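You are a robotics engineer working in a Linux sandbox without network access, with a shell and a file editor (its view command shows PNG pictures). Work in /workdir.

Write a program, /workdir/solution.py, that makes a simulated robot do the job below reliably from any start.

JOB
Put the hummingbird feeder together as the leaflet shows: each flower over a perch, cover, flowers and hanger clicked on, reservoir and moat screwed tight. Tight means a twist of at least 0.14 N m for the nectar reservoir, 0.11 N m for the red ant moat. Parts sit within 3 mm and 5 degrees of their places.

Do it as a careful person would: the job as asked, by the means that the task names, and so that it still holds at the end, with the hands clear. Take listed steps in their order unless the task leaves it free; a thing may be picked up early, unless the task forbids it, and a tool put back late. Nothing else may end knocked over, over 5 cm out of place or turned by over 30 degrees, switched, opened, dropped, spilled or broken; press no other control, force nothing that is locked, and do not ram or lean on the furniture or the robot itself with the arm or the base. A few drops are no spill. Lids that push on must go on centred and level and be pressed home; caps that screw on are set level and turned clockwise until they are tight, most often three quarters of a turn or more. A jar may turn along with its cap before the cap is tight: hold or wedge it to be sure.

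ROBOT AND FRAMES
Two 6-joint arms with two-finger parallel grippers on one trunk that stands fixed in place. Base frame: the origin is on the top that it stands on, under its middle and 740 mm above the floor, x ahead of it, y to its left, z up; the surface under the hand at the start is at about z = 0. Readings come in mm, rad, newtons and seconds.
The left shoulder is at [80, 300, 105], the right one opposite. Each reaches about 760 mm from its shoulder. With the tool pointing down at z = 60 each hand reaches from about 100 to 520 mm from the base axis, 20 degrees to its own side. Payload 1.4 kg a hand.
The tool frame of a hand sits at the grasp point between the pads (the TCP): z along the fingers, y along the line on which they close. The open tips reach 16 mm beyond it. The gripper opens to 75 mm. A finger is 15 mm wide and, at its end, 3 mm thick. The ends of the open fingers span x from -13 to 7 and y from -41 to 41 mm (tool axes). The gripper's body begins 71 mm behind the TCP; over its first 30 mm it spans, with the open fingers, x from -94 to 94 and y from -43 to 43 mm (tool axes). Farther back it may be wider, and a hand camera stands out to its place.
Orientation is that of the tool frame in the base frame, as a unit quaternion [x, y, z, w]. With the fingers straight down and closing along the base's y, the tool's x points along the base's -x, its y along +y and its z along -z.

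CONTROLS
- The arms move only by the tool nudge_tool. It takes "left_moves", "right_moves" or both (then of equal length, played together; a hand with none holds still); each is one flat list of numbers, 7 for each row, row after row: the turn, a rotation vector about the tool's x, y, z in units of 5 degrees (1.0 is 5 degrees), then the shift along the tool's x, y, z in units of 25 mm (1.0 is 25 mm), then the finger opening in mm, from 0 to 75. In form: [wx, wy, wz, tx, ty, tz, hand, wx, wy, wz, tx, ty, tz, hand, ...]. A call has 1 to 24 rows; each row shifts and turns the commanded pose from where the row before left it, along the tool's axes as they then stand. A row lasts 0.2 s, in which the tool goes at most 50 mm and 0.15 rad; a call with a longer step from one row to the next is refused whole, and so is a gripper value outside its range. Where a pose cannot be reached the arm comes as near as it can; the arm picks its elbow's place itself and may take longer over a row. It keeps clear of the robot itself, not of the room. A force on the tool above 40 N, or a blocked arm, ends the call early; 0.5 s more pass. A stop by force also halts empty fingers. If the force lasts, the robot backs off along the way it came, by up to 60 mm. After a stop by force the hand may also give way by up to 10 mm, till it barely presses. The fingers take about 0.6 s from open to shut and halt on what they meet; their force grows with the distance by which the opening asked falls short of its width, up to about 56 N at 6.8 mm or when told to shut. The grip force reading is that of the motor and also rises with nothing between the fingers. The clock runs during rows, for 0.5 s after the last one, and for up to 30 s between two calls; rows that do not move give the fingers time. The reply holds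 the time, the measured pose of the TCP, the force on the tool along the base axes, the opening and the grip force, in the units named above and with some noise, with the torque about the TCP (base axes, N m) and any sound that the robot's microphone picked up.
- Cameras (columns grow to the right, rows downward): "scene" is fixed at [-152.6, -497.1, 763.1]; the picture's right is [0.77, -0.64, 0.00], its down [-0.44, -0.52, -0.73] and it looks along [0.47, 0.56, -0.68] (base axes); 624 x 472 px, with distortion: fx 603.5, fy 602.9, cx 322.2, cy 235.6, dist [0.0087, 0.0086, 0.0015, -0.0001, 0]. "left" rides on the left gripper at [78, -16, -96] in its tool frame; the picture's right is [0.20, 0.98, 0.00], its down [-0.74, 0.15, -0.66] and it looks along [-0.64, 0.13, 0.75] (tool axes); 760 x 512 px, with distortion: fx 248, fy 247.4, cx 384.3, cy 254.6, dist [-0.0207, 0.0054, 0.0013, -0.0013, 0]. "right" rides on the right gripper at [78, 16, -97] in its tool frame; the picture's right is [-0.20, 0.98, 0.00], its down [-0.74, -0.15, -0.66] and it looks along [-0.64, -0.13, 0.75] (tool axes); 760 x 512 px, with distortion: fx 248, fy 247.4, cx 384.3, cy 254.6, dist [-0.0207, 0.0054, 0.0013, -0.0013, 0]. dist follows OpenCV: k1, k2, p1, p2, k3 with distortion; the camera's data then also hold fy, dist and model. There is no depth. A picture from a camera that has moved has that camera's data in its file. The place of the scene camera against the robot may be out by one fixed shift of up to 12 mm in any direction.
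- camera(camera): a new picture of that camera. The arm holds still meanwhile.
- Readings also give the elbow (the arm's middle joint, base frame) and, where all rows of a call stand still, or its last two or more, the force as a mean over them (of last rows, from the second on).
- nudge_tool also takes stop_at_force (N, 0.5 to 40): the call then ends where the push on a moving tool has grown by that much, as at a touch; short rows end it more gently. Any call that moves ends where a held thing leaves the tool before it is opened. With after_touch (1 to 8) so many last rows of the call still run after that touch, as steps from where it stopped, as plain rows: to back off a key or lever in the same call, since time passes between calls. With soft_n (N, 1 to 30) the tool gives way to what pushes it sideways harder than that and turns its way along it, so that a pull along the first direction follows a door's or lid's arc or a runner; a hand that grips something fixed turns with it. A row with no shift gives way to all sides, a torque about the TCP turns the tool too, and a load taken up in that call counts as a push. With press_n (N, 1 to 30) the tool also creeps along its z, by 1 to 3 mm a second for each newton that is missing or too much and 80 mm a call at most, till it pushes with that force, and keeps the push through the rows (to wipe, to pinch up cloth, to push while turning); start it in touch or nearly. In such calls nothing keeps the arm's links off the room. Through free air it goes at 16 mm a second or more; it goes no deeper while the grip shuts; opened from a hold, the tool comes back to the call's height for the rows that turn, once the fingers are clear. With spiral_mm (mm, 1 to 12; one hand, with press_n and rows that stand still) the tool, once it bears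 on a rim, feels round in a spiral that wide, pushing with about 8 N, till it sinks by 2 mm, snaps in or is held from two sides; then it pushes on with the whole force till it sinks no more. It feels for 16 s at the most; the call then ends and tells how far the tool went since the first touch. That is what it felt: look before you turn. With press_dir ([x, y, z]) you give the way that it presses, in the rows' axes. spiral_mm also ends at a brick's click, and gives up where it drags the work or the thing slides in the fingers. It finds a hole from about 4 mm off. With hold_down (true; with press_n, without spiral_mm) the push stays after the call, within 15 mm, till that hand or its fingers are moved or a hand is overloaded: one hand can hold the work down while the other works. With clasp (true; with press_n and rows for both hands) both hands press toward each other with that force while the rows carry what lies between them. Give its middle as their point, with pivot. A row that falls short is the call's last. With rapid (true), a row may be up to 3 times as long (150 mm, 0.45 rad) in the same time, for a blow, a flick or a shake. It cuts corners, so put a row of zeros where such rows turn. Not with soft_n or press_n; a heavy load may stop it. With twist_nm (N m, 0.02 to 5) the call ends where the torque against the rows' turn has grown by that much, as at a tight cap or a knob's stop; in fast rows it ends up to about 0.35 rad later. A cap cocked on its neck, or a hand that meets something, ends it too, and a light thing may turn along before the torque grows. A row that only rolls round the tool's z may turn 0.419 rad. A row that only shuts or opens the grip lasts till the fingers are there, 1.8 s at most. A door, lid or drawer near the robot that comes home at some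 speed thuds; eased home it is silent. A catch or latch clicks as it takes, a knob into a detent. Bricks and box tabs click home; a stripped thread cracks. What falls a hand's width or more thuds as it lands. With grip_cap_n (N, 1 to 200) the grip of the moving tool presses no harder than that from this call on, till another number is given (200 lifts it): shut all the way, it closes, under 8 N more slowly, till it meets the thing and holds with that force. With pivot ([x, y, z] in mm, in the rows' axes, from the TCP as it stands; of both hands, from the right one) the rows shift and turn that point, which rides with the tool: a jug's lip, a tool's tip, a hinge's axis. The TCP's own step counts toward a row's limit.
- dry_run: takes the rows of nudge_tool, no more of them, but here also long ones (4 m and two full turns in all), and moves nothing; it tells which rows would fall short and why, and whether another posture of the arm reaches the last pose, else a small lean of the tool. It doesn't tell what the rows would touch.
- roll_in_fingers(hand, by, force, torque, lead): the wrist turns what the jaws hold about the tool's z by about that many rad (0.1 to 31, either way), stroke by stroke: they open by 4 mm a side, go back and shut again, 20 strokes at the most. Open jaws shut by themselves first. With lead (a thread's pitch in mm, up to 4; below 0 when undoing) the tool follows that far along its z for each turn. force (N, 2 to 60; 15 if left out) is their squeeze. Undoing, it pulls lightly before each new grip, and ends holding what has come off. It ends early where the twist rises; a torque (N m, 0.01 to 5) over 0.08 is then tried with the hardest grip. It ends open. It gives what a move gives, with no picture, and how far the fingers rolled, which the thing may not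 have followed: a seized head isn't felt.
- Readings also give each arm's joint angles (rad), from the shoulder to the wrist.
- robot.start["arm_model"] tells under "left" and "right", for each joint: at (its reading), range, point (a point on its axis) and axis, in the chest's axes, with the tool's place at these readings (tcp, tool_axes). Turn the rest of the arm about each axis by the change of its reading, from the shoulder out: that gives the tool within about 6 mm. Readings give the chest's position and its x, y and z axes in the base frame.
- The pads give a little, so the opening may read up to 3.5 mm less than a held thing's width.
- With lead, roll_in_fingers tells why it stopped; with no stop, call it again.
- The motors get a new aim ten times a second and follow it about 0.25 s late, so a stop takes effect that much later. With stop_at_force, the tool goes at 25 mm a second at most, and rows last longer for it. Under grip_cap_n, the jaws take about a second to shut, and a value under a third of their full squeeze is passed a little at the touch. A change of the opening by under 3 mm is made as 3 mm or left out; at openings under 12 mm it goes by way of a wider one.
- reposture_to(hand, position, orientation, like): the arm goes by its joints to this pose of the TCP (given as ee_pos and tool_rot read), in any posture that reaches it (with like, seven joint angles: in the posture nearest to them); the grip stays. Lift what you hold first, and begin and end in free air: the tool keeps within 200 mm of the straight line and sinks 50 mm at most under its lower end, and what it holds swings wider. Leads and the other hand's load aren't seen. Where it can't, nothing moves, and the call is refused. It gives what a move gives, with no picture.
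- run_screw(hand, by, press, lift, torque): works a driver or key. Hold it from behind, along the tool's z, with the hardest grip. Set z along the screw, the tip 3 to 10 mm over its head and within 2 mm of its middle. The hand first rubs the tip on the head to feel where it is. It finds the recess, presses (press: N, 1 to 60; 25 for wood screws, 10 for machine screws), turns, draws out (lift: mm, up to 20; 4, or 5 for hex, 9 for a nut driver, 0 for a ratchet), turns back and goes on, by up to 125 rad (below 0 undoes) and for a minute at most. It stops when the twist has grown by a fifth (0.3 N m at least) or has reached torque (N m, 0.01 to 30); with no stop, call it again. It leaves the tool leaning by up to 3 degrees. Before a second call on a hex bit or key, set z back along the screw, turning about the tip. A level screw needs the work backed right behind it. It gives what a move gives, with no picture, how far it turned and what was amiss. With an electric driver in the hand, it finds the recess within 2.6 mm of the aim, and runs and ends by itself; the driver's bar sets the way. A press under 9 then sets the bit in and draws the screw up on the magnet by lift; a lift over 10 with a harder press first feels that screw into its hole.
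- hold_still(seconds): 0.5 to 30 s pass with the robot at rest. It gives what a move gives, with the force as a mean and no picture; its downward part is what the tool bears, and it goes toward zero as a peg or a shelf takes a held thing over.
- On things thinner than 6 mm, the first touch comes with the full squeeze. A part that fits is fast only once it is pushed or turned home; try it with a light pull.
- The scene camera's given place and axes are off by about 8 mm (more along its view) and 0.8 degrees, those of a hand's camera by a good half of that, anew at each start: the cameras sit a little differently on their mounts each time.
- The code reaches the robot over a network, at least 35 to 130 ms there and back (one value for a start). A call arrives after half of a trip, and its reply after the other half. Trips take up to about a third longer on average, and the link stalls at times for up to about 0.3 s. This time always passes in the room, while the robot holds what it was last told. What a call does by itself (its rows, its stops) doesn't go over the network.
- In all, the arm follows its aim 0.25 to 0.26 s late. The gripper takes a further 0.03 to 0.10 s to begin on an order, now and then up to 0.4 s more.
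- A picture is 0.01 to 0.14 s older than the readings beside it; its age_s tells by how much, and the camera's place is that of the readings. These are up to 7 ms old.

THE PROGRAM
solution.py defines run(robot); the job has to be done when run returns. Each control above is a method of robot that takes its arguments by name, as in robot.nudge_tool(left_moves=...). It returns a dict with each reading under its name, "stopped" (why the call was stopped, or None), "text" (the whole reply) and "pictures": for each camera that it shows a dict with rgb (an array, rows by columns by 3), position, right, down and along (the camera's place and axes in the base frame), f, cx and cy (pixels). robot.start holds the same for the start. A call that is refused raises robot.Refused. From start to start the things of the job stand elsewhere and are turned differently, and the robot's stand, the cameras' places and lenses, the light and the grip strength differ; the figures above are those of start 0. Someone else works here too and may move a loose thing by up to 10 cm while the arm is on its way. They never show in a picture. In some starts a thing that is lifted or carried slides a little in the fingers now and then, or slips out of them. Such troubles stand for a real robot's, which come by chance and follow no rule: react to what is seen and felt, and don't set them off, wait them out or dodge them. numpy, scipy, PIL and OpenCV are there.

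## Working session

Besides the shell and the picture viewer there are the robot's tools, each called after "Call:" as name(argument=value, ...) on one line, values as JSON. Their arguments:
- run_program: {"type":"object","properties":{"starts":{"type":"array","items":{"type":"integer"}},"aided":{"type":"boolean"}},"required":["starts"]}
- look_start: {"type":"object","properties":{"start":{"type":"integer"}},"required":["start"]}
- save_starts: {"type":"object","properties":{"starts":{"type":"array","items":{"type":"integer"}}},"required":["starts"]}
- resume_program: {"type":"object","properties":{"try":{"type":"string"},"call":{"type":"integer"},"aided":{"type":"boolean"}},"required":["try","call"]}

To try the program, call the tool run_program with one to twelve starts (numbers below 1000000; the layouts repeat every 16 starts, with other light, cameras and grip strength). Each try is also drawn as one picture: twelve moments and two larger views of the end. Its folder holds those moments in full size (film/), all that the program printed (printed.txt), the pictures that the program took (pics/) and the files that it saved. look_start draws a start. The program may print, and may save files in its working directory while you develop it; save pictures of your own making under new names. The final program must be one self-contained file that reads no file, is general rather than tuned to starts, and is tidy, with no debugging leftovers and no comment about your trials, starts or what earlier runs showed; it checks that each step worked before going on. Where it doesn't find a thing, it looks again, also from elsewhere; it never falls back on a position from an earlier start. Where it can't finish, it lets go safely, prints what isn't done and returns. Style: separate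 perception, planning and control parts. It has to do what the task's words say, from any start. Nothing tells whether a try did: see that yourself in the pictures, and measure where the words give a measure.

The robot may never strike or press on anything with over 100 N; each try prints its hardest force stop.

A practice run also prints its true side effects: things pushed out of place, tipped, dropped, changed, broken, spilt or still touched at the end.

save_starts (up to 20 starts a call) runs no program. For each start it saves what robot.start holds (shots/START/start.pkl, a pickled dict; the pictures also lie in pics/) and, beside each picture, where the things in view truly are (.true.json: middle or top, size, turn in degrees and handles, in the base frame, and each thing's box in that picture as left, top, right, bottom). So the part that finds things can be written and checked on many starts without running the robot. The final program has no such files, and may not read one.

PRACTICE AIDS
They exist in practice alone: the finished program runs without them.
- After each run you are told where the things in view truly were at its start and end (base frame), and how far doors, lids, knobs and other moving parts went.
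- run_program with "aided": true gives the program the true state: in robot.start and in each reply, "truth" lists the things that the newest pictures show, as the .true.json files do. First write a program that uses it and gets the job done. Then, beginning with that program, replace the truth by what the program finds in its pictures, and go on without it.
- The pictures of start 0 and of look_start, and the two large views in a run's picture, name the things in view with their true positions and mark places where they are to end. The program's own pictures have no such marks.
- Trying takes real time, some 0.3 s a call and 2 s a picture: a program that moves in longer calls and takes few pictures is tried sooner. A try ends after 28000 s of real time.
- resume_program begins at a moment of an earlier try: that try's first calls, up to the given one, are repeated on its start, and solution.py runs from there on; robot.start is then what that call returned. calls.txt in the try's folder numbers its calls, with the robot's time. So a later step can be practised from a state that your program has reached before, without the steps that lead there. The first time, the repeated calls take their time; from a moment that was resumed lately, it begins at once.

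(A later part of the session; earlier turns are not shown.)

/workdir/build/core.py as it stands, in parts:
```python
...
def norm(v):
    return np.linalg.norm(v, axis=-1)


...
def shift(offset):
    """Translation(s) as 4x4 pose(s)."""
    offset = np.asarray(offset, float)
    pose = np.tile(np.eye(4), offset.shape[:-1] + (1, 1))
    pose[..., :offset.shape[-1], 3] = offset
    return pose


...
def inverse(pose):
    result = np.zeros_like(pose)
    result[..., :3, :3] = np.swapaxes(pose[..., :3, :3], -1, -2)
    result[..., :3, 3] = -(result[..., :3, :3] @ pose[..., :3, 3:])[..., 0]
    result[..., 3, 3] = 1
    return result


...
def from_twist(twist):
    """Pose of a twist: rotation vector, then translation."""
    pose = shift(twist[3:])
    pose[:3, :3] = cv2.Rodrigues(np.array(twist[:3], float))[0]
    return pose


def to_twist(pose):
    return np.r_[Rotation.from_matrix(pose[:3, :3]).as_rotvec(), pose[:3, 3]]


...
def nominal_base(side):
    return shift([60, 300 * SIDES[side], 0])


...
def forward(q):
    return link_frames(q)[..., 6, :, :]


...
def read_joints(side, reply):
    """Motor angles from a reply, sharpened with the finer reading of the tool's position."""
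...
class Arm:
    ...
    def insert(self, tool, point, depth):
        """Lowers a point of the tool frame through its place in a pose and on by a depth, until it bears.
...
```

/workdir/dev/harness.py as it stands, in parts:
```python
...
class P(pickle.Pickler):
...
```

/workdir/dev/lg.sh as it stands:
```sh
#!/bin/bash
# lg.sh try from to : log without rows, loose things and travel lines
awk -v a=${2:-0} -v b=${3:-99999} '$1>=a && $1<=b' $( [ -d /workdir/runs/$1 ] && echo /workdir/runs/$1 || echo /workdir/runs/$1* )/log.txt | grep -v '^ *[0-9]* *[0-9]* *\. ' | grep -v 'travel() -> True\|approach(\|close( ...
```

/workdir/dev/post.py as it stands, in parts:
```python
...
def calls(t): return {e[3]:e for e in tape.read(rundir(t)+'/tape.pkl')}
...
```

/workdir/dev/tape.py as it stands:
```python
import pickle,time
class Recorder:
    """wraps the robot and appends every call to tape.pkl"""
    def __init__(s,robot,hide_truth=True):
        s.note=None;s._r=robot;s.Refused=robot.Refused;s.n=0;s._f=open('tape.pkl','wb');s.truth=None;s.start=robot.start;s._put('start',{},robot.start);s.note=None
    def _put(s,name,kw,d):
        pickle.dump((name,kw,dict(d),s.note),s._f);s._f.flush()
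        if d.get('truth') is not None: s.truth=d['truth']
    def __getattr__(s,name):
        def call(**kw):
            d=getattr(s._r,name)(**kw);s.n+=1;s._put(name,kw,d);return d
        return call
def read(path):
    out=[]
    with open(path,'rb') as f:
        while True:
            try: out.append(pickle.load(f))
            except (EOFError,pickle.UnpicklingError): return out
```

```bash
cd /workdir && cat src/55_world.py
```

```text
# ======================================================================================
# Perception: the world as the cameras show it
# ======================================================================================

ON_TABLE = np.array([0.004, 0.004, 0, 0, 0, 0.15])
GLIDE = np.array([0, 0, 0.1, 4, 4, 0])
SLIDE = np.array([0.03, 0.08, 0.03, 3, 0.5, 3])


class Body(Placement):
    """A thing on the table, in a hand, or fitted on the basin."""

    def __init__(self, belief, kind):
        super().__init__(belief, np.eye(4), np.zeros((6, 6)))
        self.kind = kind
        self.confirmed = False       # a hand camera has matched its outline
        self.turn_known = kind is not COVER
        self.seen = False            # its outline matched in the newest picture
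        self.absent = False          # its colour was not where it should have shown in the newest picture
        self.unsettled = False       # let go on the feeder and not yet measured there
        self.fast = False            # clicked on, pushed home or screwed tight
        self.grip = None             # with which it was last taken
        self.attempts = 0            # to put it on, since then
        self.presses = 0             # how often it was pressed since then

    @property
    def middle(self):
        return apply(self.world, self.kind.shape.middle)

    @property
    def root(self):
        return self.parent.root if isinstance(self.parent, Body) and not self.unsettled else self

    def pivot(self, pose=None):
        """The frame about which it would slide: the tool's in a hand, else upright at its middle."""
        if isinstance(self.parent, ArmModel):
            return self.parent.world
        return shift(apply(self.world if pose is None else pose, self.kind.shape.middle))

    def anchor(self, parent, pose, deviations):
        """Puts it afresh at a pose in the world, riding on a parent from now on."""
        self.parent, self.pose = parent, inverse(parent.world) @ pose if parent else pose
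        self.belief.loosen(self.span, spread_about(pose, self.pivot(), deviations), keep=0)

    def constrain(self, pose, deviations):
        """Takes in that it has a certain pose on its parent, which may move the parent as well."""
        def measure():
            rows = np.zeros((6, len(self.belief.cov)))
            rows[:, self.span] = np.diag(1 / deviations)
            return rows, to_twist(inverse(self.pose) @ pose) / deviations
        self.belief.fuse(measure)

    def play(self):
        """Covariance of what may have happened to it unnoticed."""
        if self.unsettled:
            return spread_about(self.world, self.pivot(), [0.05, 0.05, 0.05, 1.5, 1.5, 2])
        return spread_about(self.world, self.pivot(), SLIDE if self.parent else GLIDE)


class Floor:
    """The stretch of table that is known to have no wall on it, and where it is still worth searching."""

    def __init__(self, spheres):
        self.corners = np.zeros((0, 2))
        self.extend(spheres[:, :2], spheres[:, 3])
        places = lattice(np.arange(-60, 800, 40), np.arange(-960, 961, 40), [10])
        self.places = places[within_reach(places, 740)]
        self.interest = np.where(within_reach(self.places, 560), 1, 0.4)

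    def extend(self, centres, radii):
        points = centres[:, None, :2] + np.multiply.outer(np.broadcast_to(radii, len(centres)), circle(8))
        hull = ConvexHull(np.r_[self.corners, points.reshape(-1, 2)])
        self.corners, self.sides = hull.points[hull.vertices], hull.equations

    def beyond(self, points):
        return (points[..., :2] @ self.sides[:, :2].T + self.sides[:, 2]).max(-1)

    def searched(self, view):
        shown = view.unhidden(self.places[None], view.free_depths([]))[0]
        self.interest *= 1 - 0.85 * shown * ramp(-norm(self.places - view.eye), -560, -360)

    def suspect(self, place):
        self.interest += 5 * np.exp(-0.5 * (norm(self.places[:, :2] - place[:2]) / 80) ** 2)


class World:
    """Keeps track of the arms and of all things, picture by picture."""

    def __init__(self, start):
        self.belief, self.bodies, self.random = Belief(), [], np.random.default_rng(0)
        self.arms = {side: ArmModel(self.belief, side, start) for side in SIDES}
        self.floor = Floor(np.vstack([POLE_SPHERES[:2]] + [arm.spheres(fingers=True) for arm in self.arms.values()]))
        self.sizes = {kind: Size(self.belief, kind) for kind in (LEAFLET, *SMALL_THINGS)}
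        self.feeder = None  # the basin, once it stands at the work spot
        self.decoys = []    # things that were sighted but didn't bear a close look
        self.hands = {side: Placement(self.belief, np.eye(4), np.zeros((6, 6)), arm) for side, arm in self.arms.items()}
        pictures = {name: Picture(name, start["pictures"][name]) for name in ("scene", *SIDES)}
        self.cameras = {"scene": Placement(self.belief, pictures["scene"].stated_pose,
                                           variances([0.9 * DEG] * 3, [10, 10, 14]))}
        self.stated_mounts, self.stated_shifts, self.finger_fits = {}, {}, dict.fromkeys(SIDES, 0)
        for side, arm in self.arms.items():
            tool, stated = nominal_base(side) @ forward(arm.motors), pictures[side].stated_pose
            mount = inverse(tool) @ stated
            mount[:3, 3] = CAMERA_PLACE * [1, SIDES[side], 1]
            self.stated_mounts[side], self.stated_shifts[side] = mount, (tool @ mount - stated)[:3, 3]
            self.cameras[side] = Placement(self.belief, mount, variances([0.5 * DEG] * 3, [3, 3.5, 6]), arm)
        for name, picture in pictures.items():
            self.observe(picture)

    def of_kind(self, kind):
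        return [body for body in self.bodies if body.kind is kind]

    def missing(self):
        return [kind for kind in (LEAFLET, *SMALL_THINGS)
                if sum(body.confirmed for body in self.of_kind(kind)) < kind.count]

    def carried_by(self, parent):
        """The things that ride on an arm or on a thing, directly or not."""
        riders = [body for body in self.bodies if body.parent is parent]
        return riders + [rider for body in riders for rider in self.carried_by(body)]

    def is_covered(self):
        """Whether the cover sits on the basin and hides what is in it."""
        return any(isinstance(cover.parent, Body) for cover in self.of_kind(COVER))

    def forget(self, body):
        self.bodies.remove(body)
        if body.confirmed:
            self.floor.suspect(body.middle)

    def dismiss(self, body):
        self.forget(body)
        self.decoys.append(body)

    def reconsider(self, kind):
        """Gives the dismissed sightings of a kind another chance."""
        for body in [body for body in self.decoys if body.kind is kind]:
            self.decoys.remove(body)
            self.floor.suspect(body.middle)

    def jolt_feeder(self):
        """Expects that the feeder may have slid under a hand."""
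        self.belief.loosen(self.feeder.span, self.feeder.play() / 2)

    def uncertainty(self, body, other):
        """Deviation of a body's middle relative to another placement, in its worst direction."""
        rows = (adjoint(shift(-body.kind.shape.middle)) @ body.seen_from(other)[1])[3:]
        return np.sqrt(np.linalg.eigvalsh(rows @ self.belief.cov @ rows.T)[-1])

    def view(self, picture, evidence=None):
        """The view of a picture. Its solids are the bodies, then fingers, palms and base plates."""
        solids = [(body.kind.shape, body.world) for body in self.bodies]
        solids += [(hand_shapes(side, round(max(arm.width, 1), 1))[piece], arm.world)
                   for piece in (0, 1) for side, arm in self.arms.items()]
        solids += [(PLATE, arm.base.world) for arm in self.arms.values()]
        spheres = [POLE_SPHERES] + [arm.spheres() for side, arm in self.arms.items() if side != picture.camera]
        if picture.camera in SIDES:
            spheres.append(self.arms[picture.camera].spheres()[:UPPER_SPHERES])
        view = View(picture, self.cameras[picture.camera].world, solids, np.vstack(spheres) + [0, 0, 0, 3], evidence)
        view.bodies, view.kinds = list(self.bodies), [body.kind for body in self.bodies] + [None] * 6
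        return view

    def observe(self, picture):
        """Takes in a picture: corrects the arm and the things, and looks for what isn't where it was."""
        side = picture.camera
        if side in SIDES:
            stated = shift(self.stated_shifts[side]) @ picture.stated_pose @ inverse(self.stated_mounts[side])
            motors = backward(inverse(nominal_base(side)) @ stated)
            if abs(motors - self.arms[side].motors).max() < 0.05:
                self.arms[side].move_to(motors)
        view = self.view(picture)
        if side in SIDES and self.finger_fits[side] < 4 and self.arms[side].width > 60:
            self.fit_fingers(view)
            view = self.view(picture, view.evidence)
        camera = self.cameras[side].jacobian()[:3]
        if side not in SIDES or np.trace(camera @ self.belief.cov @ camera.T) > (1.6 * DEG) ** 2:
            self.register(view)
            view = self.view(picture, view.evidence)
        doubted = self.follow(view)
        if doubted or self.missing():
            self.discover(self.view(picture, view.evidence), doubted)
        if side in SIDES:
            self.floor.searched(view)
        for body in self.bodies:
            if body.seen and body.confirmed and not body.parent:
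                self.floor.extend(apply(body.world, body.kind.shape.vertices), 0 if body.kind is LEAFLET else 35)

    # Measurements

    def apparent(self, thing, camera):
        """The pose in a camera's frame at which a thing's model looks as the thing does, and its jacobian."""
        pose, jacobian = thing.seen_from(camera)
        if isinstance(thing, Body):
            size, sight = self.sizes[thing.kind], apply(pose, thing.kind.shape.middle)
            jacobian[3:, size.span.start] = -sight @ pose[:3, :3]
            pose = shift(-size.excess * sight) @ pose
        return pose, jacobian

    def outline_measure(self, camera, members, fit):
        def measure():
            poses, jacobians = zip(*[self.apparent(member, camera) for member in members])
            twists = np.concatenate([to_twist(inverse(pose) @ fitted) for pose, fitted in zip(poses, fit.poses)])
            return fit.rows @ np.vstack(jacobians), fit.rows @ twists + fit.offsets
        return measure

    def bearing_measure(self, view, body, sighting, looseness=1.0):
        """The direction in which a body's middle was sighted."""
        camera, middle = self.cameras[view.picture.camera], body.kind.shape.middle
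        sighted = apply(view.from_world, sighting.middle)
        across = np.linalg.svd(sighted[None])[2][1:]
        noise = looseness * (1.5 + 0.06 * body.kind.shape.radius + norm(sighted) / view.picture.focal[0])

        def measure():
            pose, jacobian = body.seen_from(camera)
            rows = across @ pose[:3, :3] @ (adjoint(shift(-middle)) @ jacobian)[3:]
            return rows / noise, -across @ apply(pose, middle) / noise
        return measure

    def fuse(self, measures):
        if measures:
            self.belief.fuse(lambda: map(np.concatenate, zip(*[measure() for measure in measures])))

    def fit_fingers(self, view):
        """The fingers' outline tells how the camera sits on the hand."""
        side = view.picture.camera
        camera, hand, index = self.cameras[side], self.hands[side], len(view.bodies) + list(SIDES).index(side)
        jacobian = hand.seen_from(camera)[1]
        solids = list(view.solids)
        for reach in (14, 8) if not self.finger_fits[side] else (4,):
            fit = fit_outlines(view, solids, view.kinds, [index], 9 * jacobian @ self.belief.cov @ jacobian.T, reach)
            solids[index], solids[index + 2] = (solids[index][0], fit.poses[0]), (solids[index + 2][0], fit.poses[0])
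        if fit.support[0] > SUPPORTED:
            self.finger_fits[side] += 1
            self.fuse([self.outline_measure(camera, [hand], fit)])

    def register(self, view):
        """Finds the camera's place roughly, by pairing sightings with the things known so far."""
        loose = [body for body in view.bodies if not body.parent and not self.carried_by(body)]
        ignored = [view.bodies.index(body) for body in loose if body.kind is not LEAFLET]
        sightings = [sighting for sighting in distinct(find_things(view, {body.kind for body in loose} - {LEAFLET},
                                                                   ignored)) if sighting.score > 0.6][:16]
        if self.of_kind(LEAFLET):
            sightings = [found for found in [find_leaflet(view, ignored)] if found.score > 1.5] + sightings
        options = [(number, body) for number, sighting in enumerate(sightings) for body in loose
                   if (body.kind is sighting.kind or {body.kind, sighting.kind} == {BASIN, COVER})
                   and norm(body.middle - sighting.middle) < 60 + 0.25 * norm(sighting.middle - view.eye)]
        if not options:
            return
        measures = [self.bearing_measure(view, body, sightings[number], 1.5) for number, body in options]
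        rows, misfit = map(np.concatenate, zip(*[measure() for measure in measures]))
        cov = rows @ self.belief.cov @ rows.T + np.eye(len(rows))

        def cost(chosen):
            picked = (2 * np.array(chosen, int)[:, None] + [0, 1]).ravel()
            return surprise(cov[np.ix_(picked, picked)], misfit[picked]) - sum(
                7 if options[k][1].kind is sightings[options[k][0]].kind else 5 for k in chosen)
        beam = [()]
        for number in range(len(sightings)):
            beam += [chosen + (k,) for chosen in beam for k, (other, body) in enumerate(options)
                     if other == number and all(options[taken][1] is not body for taken in chosen)]
            beam = sorted(beam, key=cost)[:25]
        self.fuse([measures[k] for k in beam[0]])

    # Following known things

    def size_in(self, view, thing):
        """A thing's radius in pixels."""
        return thing.kind.shape.radius * view.picture.focal[0] / norm(thing.middle - view.eye)

    def fit_group(self, view, root, members, motion=np.eye(4), play=1, reach=4):
        """Fits a thing and what sits on it, starting from their expected poses moved by a motion."""
        camera = self.cameras[view.picture.camera]
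        jacobian = np.vstack([self.apparent(member, camera)[1] for member in members])
        prior = jacobian @ self.belief.cov @ jacobian.T
        turned_by = np.sqrt(np.trace(prior[3:6, 3:6])) * view.picture.focal[0] / norm(root.middle - view.eye)
        prior = 4 * prior + play * jacobian[:, root.span] @ root.play() @ jacobian[:, root.span].T
        solids = [(shape, view.from_world @ motion @ view.camera @ pose if body and body.root is root else pose)
                  for (shape, pose), body in zip(view.solids, view.bodies + [None] * 6)]
        reach = min(max(round(2 * turned_by), reach), np.clip(self.size_in(view, root) // 2, 4, 12))
        return fit_outlines(view, solids, view.kinds, [view.bodies.index(member) for member in members], prior, reach)

    def refit_group(self, view, root, members):
        """Fits a thing near its expected pose. The farther it is taken to have moved, the better it has to fit."""
        fit = self.fit_group(view, root, members, play=not isinstance(root.parent, ArmModel))
        for reach in (4, 9) if isinstance(root.parent, ArmModel) else (9,):
            if fit.overall < 0.85:
                wider = self.fit_group(view, root, members, reach=reach)
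                fit = wider if wider.overall > max(fit.overall + 0.08, CONVINCING) else fit
        return fit

    def search_group(self, view, root, members):
        """Looks farther round for a thing in a hand or for the feeder. Returns a motion and a fit."""
        held = isinstance(root.parent, ArmModel)
        free_depths = view.free_depths([index for index, body in enumerate(view.bodies) if body.root is root])
        spreads = [3 * SLIDE, 8 * SLIDE] if held else [np.array([0.1, 0.1, 0.2, 4, 4, 7])] if root.unsettled else [
            3 * GLIDE, 14 * GLIDE]
        for spread in spreads:
            motion = colour_search(view, [(member.kind, member.world) for member in members], root.pivot(), spread,
                                   free_depths, self.random)
            fit = self.fit_group(view, root, members, motion)
            if fit.overall > CONVINCING:
                return motion, fit
        return None, None

    def follow(self, view):
        """Measures the things that should show. Returns those that don't seem to be in their places."""
        camera, near = self.cameras[view.picture.camera], view.picture.camera in SIDES
        groups, doubted = {}, []
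        for index, body in enumerate(view.bodies):
            body.seen = False
            if body.kind is BAFFLE and self.is_covered():
                continue
            pixels, share = view.presence(index, body.kind)
            size = self.size_in(view, body)
            body.absent = pixels > max(60, 0.4 * size ** 2) and share < 0.3 and body.kind is not LEAFLET
            if near and size > 9 and pixels > max(80, 0.25 * size ** 2):
                groups.setdefault(body.root, []).append(body)
            elif body.absent and not body.parent:
                doubted.append(body)
        measures = {}
        for root, members in groups.items():
            fit = self.refit_group(view, root, members)
            if fit.overall < CONVINCING or any(member.absent for member in members):
                if root.parent or self.carried_by(root):
                    motion, found = self.search_group(view, root, members)
                    if found and found.overall > fit.overall + 0.1:
                        fit = found
                        root.pose = root.pose @ inverse(root.world) @ motion @ root.world
                        self.belief.loosen(root.span, 4 * root.play())
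                elif root.kind is not LEAFLET:
                    doubted.append(root)
                    continue
            for member, support in zip(members, fit.support):
                member.seen = support > SUPPORTED
                member.absent &= not member.seen
            if fit.rows.any():
                measures[root] = self.outline_measure(camera, members, fit)
        if measures:
            self.explain(measures, self.arms[view.picture.camera])
            self.fuse(list(measures.values()))
        for body in view.bodies:
            if body.seen and not body.confirmed:
                doubted.append(body)
            if body.seen and body.kind is COVER and not self.carried_by(body):
                self.index_cover(view, body)
        return doubted

    def explain(self, measures, arm):
        """Loosens the things that must have moved, or the arm if it must have given way."""
        rows, misfit = map(np.concatenate, zip(*[measure() for measure in measures.values()]))
        cov = rows @ self.belief.cov @ rows.T + np.eye(len(rows))
        causes = [(root.span, root.play()) for root in measures] + [(arm.slop_span, variances(6 * arm.SLOP))]
        while causes:
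            widened = [cov + rows[:, span] @ play @ rows[:, span].T for span, play in causes]
            best = np.argmin([surprise(option, misfit) for option in widened])
            if surprise(widened[best], misfit) + 3 > surprise(cov, misfit):
                break
            cov = widened[best]
            self.belief.loosen(*causes.pop(best))

    def index_cover(self, view, cover):
        """The cover's outline is round; its spigots tell how it is turned."""
        turn = cover_turn(self.view(view.picture, view.evidence), cover.world)
        if turn is not None and (not cover.turn_known or abs(turn) > 2.5 * DEG):
            cover.pose, cover.turn_known = cover.pose @ spin(turn), True
            self.belief.loosen(cover.span, variances([0, 0, 3 * DEG, 0, 0, 0]))
            fit = self.fit_group(self.view(view.picture, view.evidence), cover.root, [cover], play=0)
            self.fuse([self.outline_measure(self.cameras[view.picture.camera], [cover], fit)])

    # Finding things anew

    def check_sighting(self, view, sighting, ignored):
        """Fits a sighted thing to the edges."""
        kept = [index for index in range(len(view.solids)) if index not in ignored]
        solids = [view.solids[index] for index in kept] + [(sighting.kind.shape, view.from_world @ sighting.pose)]
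        camera = adjoint(inverse(solids[-1][1])) @ self.cameras[view.picture.camera].jacobian()
        prior = camera @ self.belief.cov @ camera.T + spread_about(sighting.pose, shift(sighting.middle),
                                                                   GLIDE + 3 * ON_TABLE)
        return fit_outlines(view, solids, [view.kinds[index] for index in kept] + [sighting.kind], [len(kept)], prior,
                            np.clip(self.size_in(view, sighting) // 5, 3, 10))

    def nudge_sighting(self, view, sighting, ignored):
        """Shadows bias a sighting, so poses round it may fit the edges better."""
        for spread in np.tile([0.2, 1, 1], 4):
            if not 0.25 < sighting.fit.support[0] < 0.8:
                break
            fitted = view.camera @ sighting.fit.poses[0]
            turn, x, y = self.random.normal(size=3) * spread * [0.15, 4, 4]
            middle = apply(fitted, sighting.kind.shape.middle)[:2] + [x, y]
            pose = (shift(middle) @ spin(turn + heading(fitted @ inverse(sighting.pose))) @ shift(-sighting.middle[:2])
                    @ sighting.pose)
            fit = self.check_sighting(view, replace(sighting, pose=pose), ignored)
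            if fit.support[0] > sighting.fit.support[0]:
                sighting.pose, sighting.fit = pose, fit

    def discover(self, view, doubted):
        """Looks for missing and doubted things among the colours that nothing known accounts for."""
        camera, near = self.cameras[view.picture.camera], view.picture.camera in SIDES
        open_cases = [body for body in view.bodies if (body in doubted or not body.confirmed)
                      and body.kind is not LEAFLET and not self.carried_by(body)]
        ignored = [view.bodies.index(body) for body in open_cases]
        if not self.of_kind(LEAFLET):
            sighting = find_leaflet(view, ignored)
            if sighting.score > 1.8:
                self.bodies.append(Body(self.belief, LEAFLET))
                self.bodies[-1].anchor(None, sighting.pose, ON_TABLE + [0, 0, 0.06, 80, 80, 0])
                self.fuse([self.bearing_measure(view, self.bodies[-1], sighting, 0.5)])
                view = self.view(view.picture, view.evidence)
        for leaflet in self.of_kind(LEAFLET):
            leaflet.confirmed |= leaflet.seen
        settled = [body for body in view.bodies if body not in open_cases]
        kinds = {body.kind for body in doubted} | set(self.missing())
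        kinds |= {BASIN, COVER} if kinds & {BASIN, COVER} else set()
        sightings = [sighting for sighting in find_things(view, kinds - {LEAFLET}, ignored) if sighting.score > 0.55
                     and not any(same_place(sighting, body) for body in settled if not body.parent and body.seen)][:32]
        large = [sighting for sighting in sightings if self.size_in(view, sighting) > (9 if near else 16)]
        for sighting in large:
            sighting.fit = self.check_sighting(view, sighting, ignored)
        for sighting in sorted(large, key=lambda sighting: -sighting.rating)[:3 * near]:
            self.nudge_sighting(view, sighting, ignored)
        for sighting in large:
            sighting.score = sighting.rating
        for sighting in distinct(sorted(sightings, key=lambda sighting: -sighting.score)):
            sure = (near and sighting.fit is not None and sighting.fit.support[0] > 0.72 and sighting.score > 0.7
                    and norm(sighting.middle - view.eye) < (480 if sighting.kind is HANGER else 700))
            decoy = any(body.kind is sighting.kind and norm(body.middle - sighting.middle) < 40 for body in self.decoys)
            if sighting.score < (0.8 if decoy else 0.66) or decoy and not sure:
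                continue
            body = self.identify(sighting, open_cases, doubted, sure)
            if body is None:
                continue
            if body in open_cases:
                open_cases.remove(body)
            if body.seen and norm(body.middle - sighting.middle) < 6 and not body.confirmed:
                body.confirmed = sure
            elif sure:
                body.anchor(None, sighting.pose, ON_TABLE + [0, 0, 0.3, 60, 60, 0])
                body.confirmed, body.seen, body.absent, body.turn_known = True, True, False, body.kind is not COVER
                self.fuse([self.outline_measure(camera, [body], sighting.fit)])
            elif body.absent or norm(body.middle - sighting.middle) > 8 + 2 * self.uncertainty(body, camera):
                body.anchor(None, sighting.pose, ON_TABLE + [0, 0, 0.2, 80, 80, 0])
                body.confirmed, body.absent, body.turn_known = False, False, body.kind is not COVER
                self.fuse([self.bearing_measure(view, body, sighting)])
        for body in open_cases:
            complete = body.kind not in self.missing()
            displaced = any(other.seen and not other.parent and same_place(body, other) for other in self.bodies
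                            if other not in open_cases)
            if body.absent or (not body.confirmed and (complete or displaced)):
                self.forget(body)

    def identify(self, sighting, open_cases, doubted, sure):
        """The known thing that a sighting most likely is, or a new one if one of its kind is missing."""
        def distance(body):
            return norm(body.middle - sighting.middle)
        rivals = sorted((body for body in open_cases if body.kind is sighting.kind), key=distance)
        for body in rivals:
            if distance(body) < (140 if body in doubted and body.confirmed and (sure or body.absent) else 35):
                return body
        if sighting.kind not in self.missing() or len(rivals) > sighting.kind.count + 1 and not sure:
            return None
        self.bodies.append(Body(self.belief, sighting.kind))
        self.bodies[-1].absent = True
        return self.bodies[-1]
```

```bash
cd /workdir && grep -n "class Picture" -A28 src/40_edges.py; dev/pp <<'E'
from scipy.optimize import least_squares
np.set_printoptions(precision=2,suppress=True,linewidth=220)
t='056_start56'
c=calls(t);print([k for k in c[104][2]],c[104][2]['text'][:600],{k:v for k,v in c[104][2]['pictures']['left'].items() if k!='rgb'})
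E
```

```text
14:class Picture:
15-    """A camera picture, freed of lens distortion."""
16-
17-    def __init__(self, camera, data):
18-        self.camera = camera
19-        self.focal = np.array([data["f"], data.get("fy", data["f"])], float)
20-        self.centre = np.array([data["cx"], data["cy"]], float)
21-        self.size = np.array(data["rgb"].shape[1::-1])
22-        maps = undistortion(*self.focal, *self.centre, tuple(data.get("dist", np.zeros(5))), tuple(self.size))
23-        self.rgb = cv2.remap(data["rgb"], *maps, cv2.INTER_CUBIC, borderMode=cv2.BORDER_REPLICATE).astype(np.float32)
24-        self.valid = (maps[0] > 1) & (maps[1] > 1) & (maps[0] < self.size[0] - 2) & (maps[1] < self.size[1] - 2)
25-        u, _, vt = np.linalg.svd(np.array([data["right"], data["down"], data["along"]], float).T)
26-        self.stated_pose = shift(data["position"])
27-        self.stated_pose[:3, :3] = u @ vt
28-
29-    @cached_property
30-    def lab(self):
31-        return cv2.cvtColor(self.rgb / 255, cv2.COLOR_RGB2Lab)
32-
33-    def pixels(self, points):
34-        """Where points of the camera frame show in the picture."""
35-        return points[..., :2] / np.maximum(points[..., 2:], 1) * self.focal + self.centre
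36-
37-    def rays(self, pixels):
38-        slopes = (pixels - self.centre) / self.focal
39-        return np.concatenate([slopes, np.ones_like(slopes[..., :1])], -1)
40-
41-    def inside(self, pixels, border):
42-        return ((pixels > border) & (pixels < self.size - 1 - border)).all(-1)
['stopped', 'text', 'taken', 'truth', 'pictures'] taken {'position': array([367.8,  41.9, 143.4]), 'right': array([ 0.64, -0.76,  0.04]), 'down': array([-0.61, -0.48,  0.63]), 'along': array([-0.47, -0.43, -0.77]), 'f': 248.0, 'cx': 384.3, 'cy': 254.6, 'fy': 247.4, 'dist': array([-0.02,  0.01,  0.  , -0.  ,  0.  ]), 'model': 'radial', 'age_s': 0.051}
```

```bash
cd /workdir && cat > /tmp/st.py <<'E'
import sys;sys.path.insert(0,'/workdir/dev')
from post import *
from scipy.optimize import least_squares
np.set_printoptions(precision=2,suppress=True,linewidth=220)
def stated(d):
    u,_,vt=np.linalg.svd(np.array([d['right'],d['down'],d['along']],float).T);P=shift(d['position']);P[:3,:3]=u@vt;return P
for d in sorted(glob.glob('/workdir/runs/056*')):
    t=os.path.basename(d);c=calls(t)
    for side in SIDES:
        last=c[0][2];T=[nominal_base(side)@forward(read_joints(side,last))];S=[stated(last['pictures'][side])]
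        for n in sorted(c)[1:]:
            e=c[n]
            if e[0]=='camera':
                if e[1]['camera']==side: T.append(nominal_base(side)@forward(read_joints(side,last)));S.append(stated(e[2]['pictures'][side]))
            else: last=e[2]
        T,S=np.array(T),np.array(S);M0=inverse(T[0])@S[0]
        def res(x):
            D=inverse(from_twist(x[:6])@T@M0@from_twist(x[6:]))@S
            return np.array([to_twist(k)*[100,100,100,1,1,1] for k in D]).ravel()
        r=least_squares(res,np.zeros(12),loss='soft_l1',f_scale=.5);M=M0@from_twist(r.x[6:]);e=r.fun.reshape(-1,6)
        mount=M0.copy();mount[:3,3]=CAMERA_PLACE*[1,SIDES[side],1];sh=(T[0]@mount-S[0])[:3,3]
        cur=norm((shift(sh)@S@inverse(mount)-T)[:,:3,3])
        print(t,side[0],'A',np.degrees(r.x[:3]),r.x[3:6],'M',M[:3,3],'res',np.median(norm(e[:,3:])).round(2),np.percentile(norm(e[:,3:]),95).round(2),'cur',np.percentile(cur,[50,95]))
E
OMP_NUM_THREADS=1 python3 /tmp/st.py
```

```text
056_start48 l A [-0.01 -0.02  0.  ] [-0.4  -0.72 -0.17] M [ 78.19 -16.26 -96.5 ] res 0.21 0.51 cur [0.34 0.76]
056_start48 r A [-0.01 -0.01  0.  ] [0.59 0.29 0.44] M [ 78.28  16.23 -96.42] res 0.22 0.39 cur [0.37 0.59]
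056_start49 l A [0.   0.02 0.  ] [0.02 0.95 0.03] M [ 78.25 -16.24 -96.43] res 0.24 0.4 cur [0.3  0.51]
056_start49 r A [-0.01  0.03 -0.01] [-0.45 -0.58  0.61] M [ 78.23  16.19 -96.49] res 0.21 0.42 cur [0.41 0.64]
056_start51 l A [-0.05  0.05 -0.  ] [ 0.34 -0.89  0.26] M [ 78.2  -16.25 -96.4 ] res 0.25 0.39 cur [0.34 0.8 ]
056_start51 r A [-0.04  0.03 -0.  ] [-0.15  0.51  0.53] M [ 78.25  16.23 -96.46] res 0.23 0.42 cur [0.32 0.55]
056_start52 l A [-0.01 -0.02  0.  ] [-1.   -0.58 -0.19] M [ 78.2  -16.22 -96.5 ] res 0.24 0.44 cur [0.37 0.69]
056_start52 r A [-0.02 -0.01 -0.01] [0.9 0.  0.6] M [ 78.25  16.18 -96.4 ] res 0.22 0.39 cur [0.36 0.64]
056_start53 l A [-0.04 -0.02 -0.01] [ 0.33  0.7  -0.06] M [ 78.22 -16.22 -96.38] res 0.22 0.41 cur [0.5 0.8]
056_start53 r A [-0.04 -0.01  0.  ] [-0.38 -0.59  0.36] M [ 78.3   16.27 -96.36] res 0.25 0.53 cur [0.55 0.81]
056_start55 l A [-0. -0. -0.] [ 0.65 -0.5  -0.05] M [ 78.21 -16.2  -96.42] res 0.2 0.46 cur [0.34 0.58]
056_start55 r A [-0. -0.  0.] [-0.29  0.56  0.43] M [ 78.23  16.21 -96.44] res 0.23 0.42 cur [0.4 0.7]
056_start56 l A [ 0.01  0.02 -0.  ] [0.33 0.9  0.  ] M [ 81.07 -16.82 -93.92] res 0.24 0.43 cur [3.   5.66]
056_start56 r A [ 0.    0.01 -0.  ] [-0.57 -0.4   0.66] M [ 78.2   16.22 -96.34] res 0.27 0.4 cur [0.45 0.72]
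056_start58 l A [ 0.04 -0.01 -0.02] [-1.  -0.  -0.2] M [ 78.25 -16.24 -96.45] res 0.26 0.41 cur [0.38 0.71]
056_start58 r A [ 0.03 -0.01 -0.01] [ 0.69 -0.1   0.56] M [ 78.19  16.25 -96.4 ] res 0.23 0.55 cur [0.51 0.94]
056_start59 l A [-0.    0.   -0.01] [ 0.89 -0.35  0.1 ] M [ 78.27 -16.23 -96.27] res 0.21 0.46 cur [0.43 0.73]
056_start59 r A [-0.01  0.   -0.  ] [-0.52  0.6   0.59] M [ 78.24  16.22 -96.43] res 0.24 0.46 cur [0.39 0.68]
056_start60 l A [-0.03 -0.    0.  ] [ 0.91 -0.36  0.02] M [ 78.22 -16.23 -96.37] res 0.23 0.38 cur [0.4  0.59]
056_start60 r A [-0.01  0.02 -0.  ] [-0.52  0.45  0.53] M [ 78.25  16.23 -96.49] res 0.25 0.45 cur [0.38 0.63]
056_start62 l A [ 0.01 -0.03 -0.01] [ 1.18 -0.64 -0.3 ] M [ 78.24 -16.24 -96.49] res 0.21 0.4 cur [0.25 0.56]
056_start62 r A [ 0.01 -0.01 -0.  ] [-0.42  0.86  0.72] M [ 78.23  16.24 -96.39] res 0.24 0.45 cur [0.44 0.81]
056_start63 l A [-0.03  0.02  0.02] [ 0.73 -0.78  0.18] M [ 78.22 -16.24 -96.36] res 0.23 0.43 cur [0.32 0.69]
056_start63 r A [-0.01  0.02  0.02] [-0.41  0.58  0.63] M [ 78.26  16.22 -96.42] res 0.21 0.39 cur [0.39 0.65]
```

```bash
cd /workdir && sed -i "s/print(t,side\[0\].*/d=norm(e[:,3:]);print(t,side[0],M[:3,3],len(d),np.sort(d)[-4:],np.degrees(np.sort(norm(e[:,:3]))[-3:]\/100))/; s/runs\/056\*/runs\/05[246]*/" /tmp/st.py && OMP_NUM_THREADS=1 python3 /tmp/st.py
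```

```text
052_start18 l [ 78.19 -16.22 -96.44] 88 [0.5  0.52 0.65 1.21] [0.13 0.14 0.17]
052_start18 r [ 78.47  16.21 -96.25] 72 [0.42 0.44 0.52 0.71] [0.1  0.11 0.13]
052_start20 l [ 78.19 -16.2  -96.32] 58 [0.56 0.56 0.7  1.07] [0.13 0.15 0.25]
052_start20 r [ 78.25  16.22 -96.47] 79 [0.46 0.48 0.5  0.51] [0.12 0.12 0.17]
052_start21 l [ 78.24 -16.22 -96.46] 75 [0.47 0.47 0.49 0.73] [0.18 0.19 0.2 ]
052_start21 r [ 78.21  16.22 -96.38] 59 [0.41 0.42 0.44 0.5 ] [0.2  0.24 0.25]
052_start23 l [ 78.19 -16.2  -96.31] 70 [0.4  0.4  0.41 0.47] [0.12 0.13 0.14]
052_start23 r [ 78.21  16.23 -96.52] 68 [0.41 0.45 0.46 0.46] [0.1  0.1  0.12]
052_start26 l [ 78.23 -16.2  -96.41] 78 [0.4  0.42 0.5  0.57] [0.14 0.15 0.15]
052_start26 r [ 78.24  16.22 -96.45] 56 [0.48 0.49 0.51 0.53] [0.13 0.13 0.14]
052_start30 l [ 78.18 -16.23 -96.45] 49 [0.39 0.41 0.41 0.41] [0.12 0.13 0.14]
052_start30 r [ 78.25  16.24 -96.45] 110 [0.48 0.49 0.5  0.66] [0.13 0.14 0.16]
054_start32 l [ 78.29 -16.23 -96.51] 53 [0.37 0.41 0.52 0.93] [0.12 0.12 0.13]
054_start32 r [ 78.23  16.21 -96.42] 89 [0.45 0.47 0.47 0.79] [0.13 0.13 0.17]
054_start33 l [ 78.21 -16.23 -96.5 ] 91 [0.45 0.47 0.56 0.62] [0.13 0.14 0.2 ]
054_start33 r [ 78.27  16.24 -96.42] 51 [0.44 0.49 0.5  0.55] [0.13 0.13 0.16]
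054_start35 l [ 78.2  -16.21 -96.48] 38 [0.39 0.4  0.47 0.87] [0.12 0.13 0.29]
054_start35 r [ 78.19  16.21 -96.47] 99 [0.45 0.48 0.48 0.53] [0.12 0.13 0.18]
054_start38 l [ 78.22 -16.24 -96.4 ] 64 [0.46 0.53 0.54 0.86] [0.13 0.21 0.27]
054_start38 r [ 78.24  16.2  -96.49] 81 [0.41 0.53 2.78 2.83] [0.11 0.51 0.65]
054_start40 l [ 78.21 -16.23 -96.44] 89 [0.49 0.5  0.5  0.98] [0.16 0.16 0.19]
054_start40 r [ 78.17  16.23 -96.5 ] 61 [0.46 0.48 0.49 0.51] [0.11 0.11 0.12]
054_start41 l [ 78.29 -16.24 -96.46] 64 [0.43 0.44 0.45 1.7 ] [0.12 0.12 0.48]
054_start41 r [ 78.24  16.24 -96.42] 75 [0.49 0.54 0.58 0.9 ] [0.13 0.16 0.17]
054_start43 l [ 78.27 -16.2  -96.34] 61 [0.43 0.46 0.57 0.59] [0.15 0.16 0.16]
054_start43 r [ 78.24  16.23 -96.46] 81 [0.45 0.45 0.63 1.22] [0.17 0.17 0.33]
054_start44 l [ 78.24 -16.25 -96.33] 37 [0.35 0.37 0.42 0.43] [0.12 0.12 0.13]
054_start44 r [ 78.25  16.22 -96.43] 95 [0.46 0.48 0.48 0.5 ] [0.17 0.17 0.18]
054_start45 l [ 78.28 -16.21 -96.42] 88 [0.41 0.47 0.51 0.56] [0.1  0.1  0.13]
054_start45 r [ 78.23  16.18 -96.43] 55 [0.42 0.51 0.54 0.93] [0.09 0.11 0.17]
054_start47 l [ 78.26 -16.27 -96.4 ] 94 [0.46 0.53 0.55 0.55] [0.1 0.1 0.1]
054_start47 r [ 78.27  16.2  -96.41] 44 [0.48 0.49 0.51 0.52] [0.09 0.09 0.09]
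056_start48 l [ 78.19 -16.26 -96.5 ] 55 [0.49 0.54 0.58 0.63] [0.1  0.12 0.14]
056_start48 r [ 78.28  16.23 -96.42] 83 [0.43 0.47 0.47 0.6 ] [0.12 0.12 0.15]
056_start49 l [ 78.25 -16.24 -96.43] 96 [0.41 0.41 0.44 0.47] [0.11 0.12 0.12]
056_start49 r [ 78.23  16.19 -96.49] 43 [0.37 0.42 0.43 0.44] [0.09 0.11 0.18]
056_start51 l [ 78.2  -16.25 -96.4 ] 44 [0.36 0.4  0.5  0.52] [0.12 0.12 0.15]
056_start51 r [ 78.25  16.23 -96.46] 94 [0.46 0.49 0.54 0.54] [0.15 0.16 0.17]
056_start52 l [ 78.2  -16.22 -96.5 ] 49 [0.42 0.46 0.53 0.53] [0.12 0.13 0.16]
056_start52 r [ 78.25  16.18 -96.4 ] 81 [0.41 0.45 0.49 0.53] [0.12 0.13 0.13]
056_start53 l [ 78.22 -16.22 -96.38] 78 [0.43 0.46 0.51 0.66] [0.17 0.17 0.18]
056_start53 r [ 78.3   16.27 -96.36] 60 [0.53 0.57 0.58 0.64] [0.17 0.18 0.2 ]
056_start55 l [ 78.21 -16.2  -96.42] 72 [0.46 0.46 0.48 0.58] [0.11 0.12 0.13]
056_start55 r [ 78.23  16.21 -96.44] 61 [0.42 0.59 0.67 0.73] [0.12 0.13 0.16]
056_start56 l [ 81.07 -16.82 -93.92] 157 [0.5  0.51 0.67 0.73] [0.14 0.14 0.15]
056_start56 r [ 78.2   16.22 -96.34] 88 [0.4  0.46 0.5  0.63] [0.11 0.14 0.17]
056_start58 l [ 78.25 -16.24 -96.45] 78 [0.43 0.46 0.53 0.64] [0.13 0.14 0.16]
056_start58 r [ 78.19  16.25 -96.4 ] 59 [0.54 0.62 0.65 0.76] [0.12 0.12 0.12]
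056_start59 l [ 78.27 -16.23 -96.27] 47 [0.43 0.48 0.48 0.53] [0.11 0.13 0.16]
056_start59 r [ 78.24  16.22 -96.43] 98 [0.49 0.65 1.03 2.18] [0.15 0.17 0.43]
056_start60 l [ 78.22 -16.23 -96.37] 50 [0.37 0.39 0.46 0.59] [0.1  0.11 0.13]
056_start60 r [ 78.25  16.23 -96.49] 82 [0.46 0.46 0.63 0.71] [0.15 0.15 0.18]
056_start62 l [ 78.24 -16.24 -96.49] 47 [0.4  0.4  0.41 0.49] [0.11 0.12 0.17]
056_start62 r [ 78.23  16.24 -96.39] 109 [0.52 0.71 0.9  0.92] [0.12 0.14 0.28]
056_start63 l [ 78.22 -16.24 -96.36] 89 [0.47 0.48 0.53 0.55] [0.12 0.12 0.13]
056_start63 r [ 78.26  16.22 -96.42] 48 [0.37 0.4  0.4  0.57] [0.11 0.13 0.14]
```

```bash
cd /workdir && bash dev/lg.sh 056_start48 640 720 | cut -c1-150; awk '$1>=674&&$1<=681' runs/056_start48/log.txt | cut -c1-150; echo; awk '$1>=195&&$1<=212' runs/056_start53/log.txt | cut -c1-150; echo;  awk '$1>=636&&$1<=646' runs/056_start63/log.txt | cut -c1-150
```

```text
641 LOOK right hanH[1.1 0.3 -0.2]
643 LOOK left hanH[0 -0.1 -0.4] 
645 LOOK right hanH[1.4 -0.7 -1.1]
646 LOOK left hanH[0.7 -0.1 -0.9] 
653 insert(10.00) -> -1.25 
657 LOOK right hanF~[0.5 1.8 -0.6] 
657 == CK a hanger
657 examine(hanger hanger@[261 22 230]) -> True 
657 press_again(hanger hanger@[261 22 230])
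661 LOOK right resF 
661 SETBACK the hanger lies otherwise than was thought
661 PRINT Trying again: the hanger lies otherwise than was thought.
661 == CK a hanger
661 press_again(hanger hanger@[261 21 229])
663 LOOK right resF 
668 press(hanger hanger@[261 21 229])
676 LOOK right hanF~[-0.7 -0.2 -0.8] 
676 == CK a hanger
676 examine(hanger hanger@[261 21 228]) -> True 
676 == CK a hanger
676 == CK review 
676 make_out(perch@[345 68 14])
678 LOOK right perF~[-0.2 -0.2 -0.4] perF-~[0.3 -0.1 0.8] perF-~[-0.1 0.4 0 ] perF-~[0.9 -0.3 0.7] 
678 examine(perch perch@[345 68 14]) -> True 
678 == CK review 
678 make_out(perch@[176 -28 15])
678 travel() -> False 
678 travel() -> False 
678 travel() -> False 
680 SETBACK the left arm fell short
680 PRINT Trying again: the left arm fell short.
680 == CK review 
680 make_out(perch@[176 -28 15])
682 LOOK right perF~[0.3 -0.1 0.8] perF-~[-0.1 0.4 0.1] perF~[0.9 -0.4 0.3] 
682 examine(perch perch@[176 -28 15]) -> True 
682 == CK review 
682 make_out(perch@[308 -64 14])
684 LOOK right perF~[-0.1 0.4 -0.2] perF-~[0.9 -0.4 0.2] 
684 examine(perch perch@[308 -64 14]) -> True 
684 == CK review 
684 make_out(perch@[212 105 14])
684 travel() -> False 
687 LOOK left perF~[0.8 -0.4 0.5] 
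687 examine(perch perch@[212 105 15]) -> True 
687 == CK review 
687 PRINT The feeder is put together.
 674   1412     . r 3r F[2.  1.8 2. ] Tz0.06 w37.7 z224.8
 675   1414     . r 8r F[1.3 1.7 1.8] Tz0.04 w37.7 z224.3
 676   1414   LOOK right 0.5s lea floF covF moaF perF hanF~[-0.7 -0.2 -0.8] dry5 floF perF resF floF
 676   1414 == CK a hanger
 676   1414 examine(hanger hanger@[261.  21. 228.]) -> True 0.0s
 676   1414 == CK a hanger
 676   1414 == CK review 
 676   1414  make_out(perch@[345.  68.  14.])
 676   1414   look_at_part(perch@[345.  68.  14.])
 677   1421       . r 22r F[-2.9 -1.8  0.7] Tz0.01 w37.7 z75.1
 677   1421    travel() -> True 1.6s
 678   1421    LOOK right 0.3s lea perF~[-0.2 -0.2 -0.4] perF-~[ 0.3 -0.1 0.8] covF perF-~[-0.1 0.4 0. ] floF perF-~[ 0.9 -0.3 0.7] resF floF
 678   1421 examine(perch perch@[345.  68.  14.]) -> True 2.2s
 678   1421 == CK review 
 678   1421  make_out(perch@[176. -28.  15.])
 678   1421   look_at_part(perch@[176. -28.  15.])
 678   1421    travel() -> False 1.1s
 678   1421    travel() -> False 1.5s
 678   1421    travel() -> False 1.0s
 679   1432       . l 21r F[-0.3  2.  -1.3] Tz0.04 w42.5 z243.4
 680   1435       . l 20r F[ 0.8 -0.4  0.9] Tz0.03 w42.5 z163.8
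 680   1435     SETBACK the left arm fell short
 680   1435 PRINT Trying again: the left arm fell short.
 680   1435 == CK review 
 680   1435  make_out(perch@[176. -28.  15.])
 680   1435   look_at_part(perch@[176. -28.  15.])
 681   1440       . r 21r F[2.6 1.5 0.6] Tz0.00 w37.7 z101.7
 681   1440    travel() -> True 0.1s

 195    411       . l 23r F[ 0.5 -3.9  0.4] Tz0.01 w31.5 z89.8
 195    411    travel() -> True 0.0s
 196    411    LOOK left 0.8s lea flo4 perF~[ 0.6 -0.2 1.4] covF perF per5 han5 dry7 res7 flo5
 196    411 examine(perch perch@[220. -74.  14.]) -> True 1.1s
 196    411 == CK a perch
 196    411 pick() -> [left tilt43 at[ 138. -225.   19.] c3.3 b[] gNone] 0.4s
 196    411 take(perch@[ 137. -242.   10.] [left tilt43 at[ 138. -225.   19.] c3.3 b[] gNone])
 196    411  approach(perch@[ 137. -242.   10.] [left tilt43 at[ 138. -225.   19.] c3.3 b[] gNone])
 197    417      . l 17r F[-0.8  3.8 -1.3] Tz0.01 w31.5 z78.3
 197    417   travel() -> True 0.0s
 198    417   LOOK left 0.2s flo4 per4
 199    418     . l 4r F[-1.4  0.3 -1.7] Tz0.01 w31.5 z66.9
 200    420     . l 6r F[0.  1.1 0.8] Tz-0.01 w31.5 z53.9
 201    420     . l 6r F[1.2 0.1 1.3] Tz0.02 w31.5 z53.1
 202    421     . l 6r F[-0.1  0.1  1.2] Tz0.00 w31.5 z53.0
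 203    423     . l 3r F[ 0.9 -0.1  1.1] Tz0.01 w0.0 z52.4
 203    423   SETBACK the fingers missed the perch
 203    423 PRINT Trying again: the fingers missed the perch.
 203    423 == CK a perch
 203    423 let_go(20.00)
 204    425    . l 3r F[-0.3  3.9 -0.3] Tz0.00 w20.0 z53.3
 205    427    . l 8r F[ 0.6 -2.6 -0.4] Tz0.04 w20.0 z78.2
 206    427  LOOK left 0.4s flo4 per2
 206    427 pick() -> [right tilt30 at[ 144. -224.   20.] c3.0 b[] gNone] 0.9s
 206    427 take(perch@[ 145. -241.    9.] [right tilt30 at[ 144. -224.   20.] c3.0 b[] gNone])
 206    427  approach(perch@[ 145. -241.    9.] [right tilt30 at[ 144. -224.   20.] c3.0 b[] gNone])
 207    434      . l 18r F[ 2.1 -0.9 -0.4] Tz0.03 w20.0 z109.1
 208    439      . l 19r F[ 0.3 -0.6  2.2] Tz0.03 w20.0 z190.8
 208    439   travel() -> True 1.5s
 209    445      . r 23r F[ 1.   1.2 -0.4] Tz-0.03 w32.5 z61.3
 209    445   travel() -> True 1.3s
 210    445   LOOK right 0.4s flo5 perF per4 dry8 res8 flo6
 211    448     . r 6r F[-0.5  0.2  1.1] Tz-0.01 w32.5 z30.2
 212    450     . r 3r F[-0.3  0.   0.6] Tz0.00 w15.0 z29.1
 212    450  close() ->  0.0s

 636   1374   LOOK left 0.2s perF han5
 636   1374 pick() -> [right tilt33 at[ 137. -122.   21.] c1.6 b[] gNone] 0.6s
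 636   1374 take(hanger@[ 150. -122.    9.] [right tilt33 at[ 137. -122.   21.] c1.6 b[] gNone])
 636   1374  approach(hanger@[ 150. -122.    9.] [right tilt33 at[ 137. -122.   21.] c1.6 b[] gNone])
 637   1382      . l 20r F[ 0.8  0.2 -1.2] Tz-0.02 w46.0 z262.5
 638   1386      . l 19r F[0.7 0.5 1.8] Tz0.00 w46.0 z186.4
 638   1386   travel() -> True 1.6s
 639   1391      . r 16r F[ 0.9 -0.2  0.6] Tz0.00 w34.4 z62.2
 639   1391   travel() -> True 1.0s
 640   1391   LOOK right 0.4s floF floF perF basF[-4. -1.3 0.3] perF covF han6
 641   1392     . r 4r F[ 1.8  1.2 -0.2] Tz0.02 w34.4 z61.7
 642   1394     . r 7r F[-0.5 -0.1  1.6] Tz-0.05 w34.4 z23.1
 643   1396     . r 3r F[-0.9 -0.3  0.6] Tz0.00 w34.4 z21.5
 644   1397     . r 3r F[-0.3  0.2  0.5] Tz0.02 w17.2 z21.5 STOP stopped in row 2 (right hand): the held thing left the tool; the commanded pose is no
 644   1397   SETBACK stopped in row 2 (right hand): the held thing left the tool; the commanded pose is now the measured one
 644   1397 PRINT Trying again: stopped in row 2 (right hand): the held thing left the tool; the commanded pose is now the measured one.
 644   1397 == CK a hanger
 644   1397 let_go(37.20)
 645   1399    . r 3r F[0.3 1.  0.1] Tz0.00 w37.2 z21.5
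 646   1401    . r 8r F[ 0.3  0.2 -2.1] Tz-0.02 w37.2 z64.3
```

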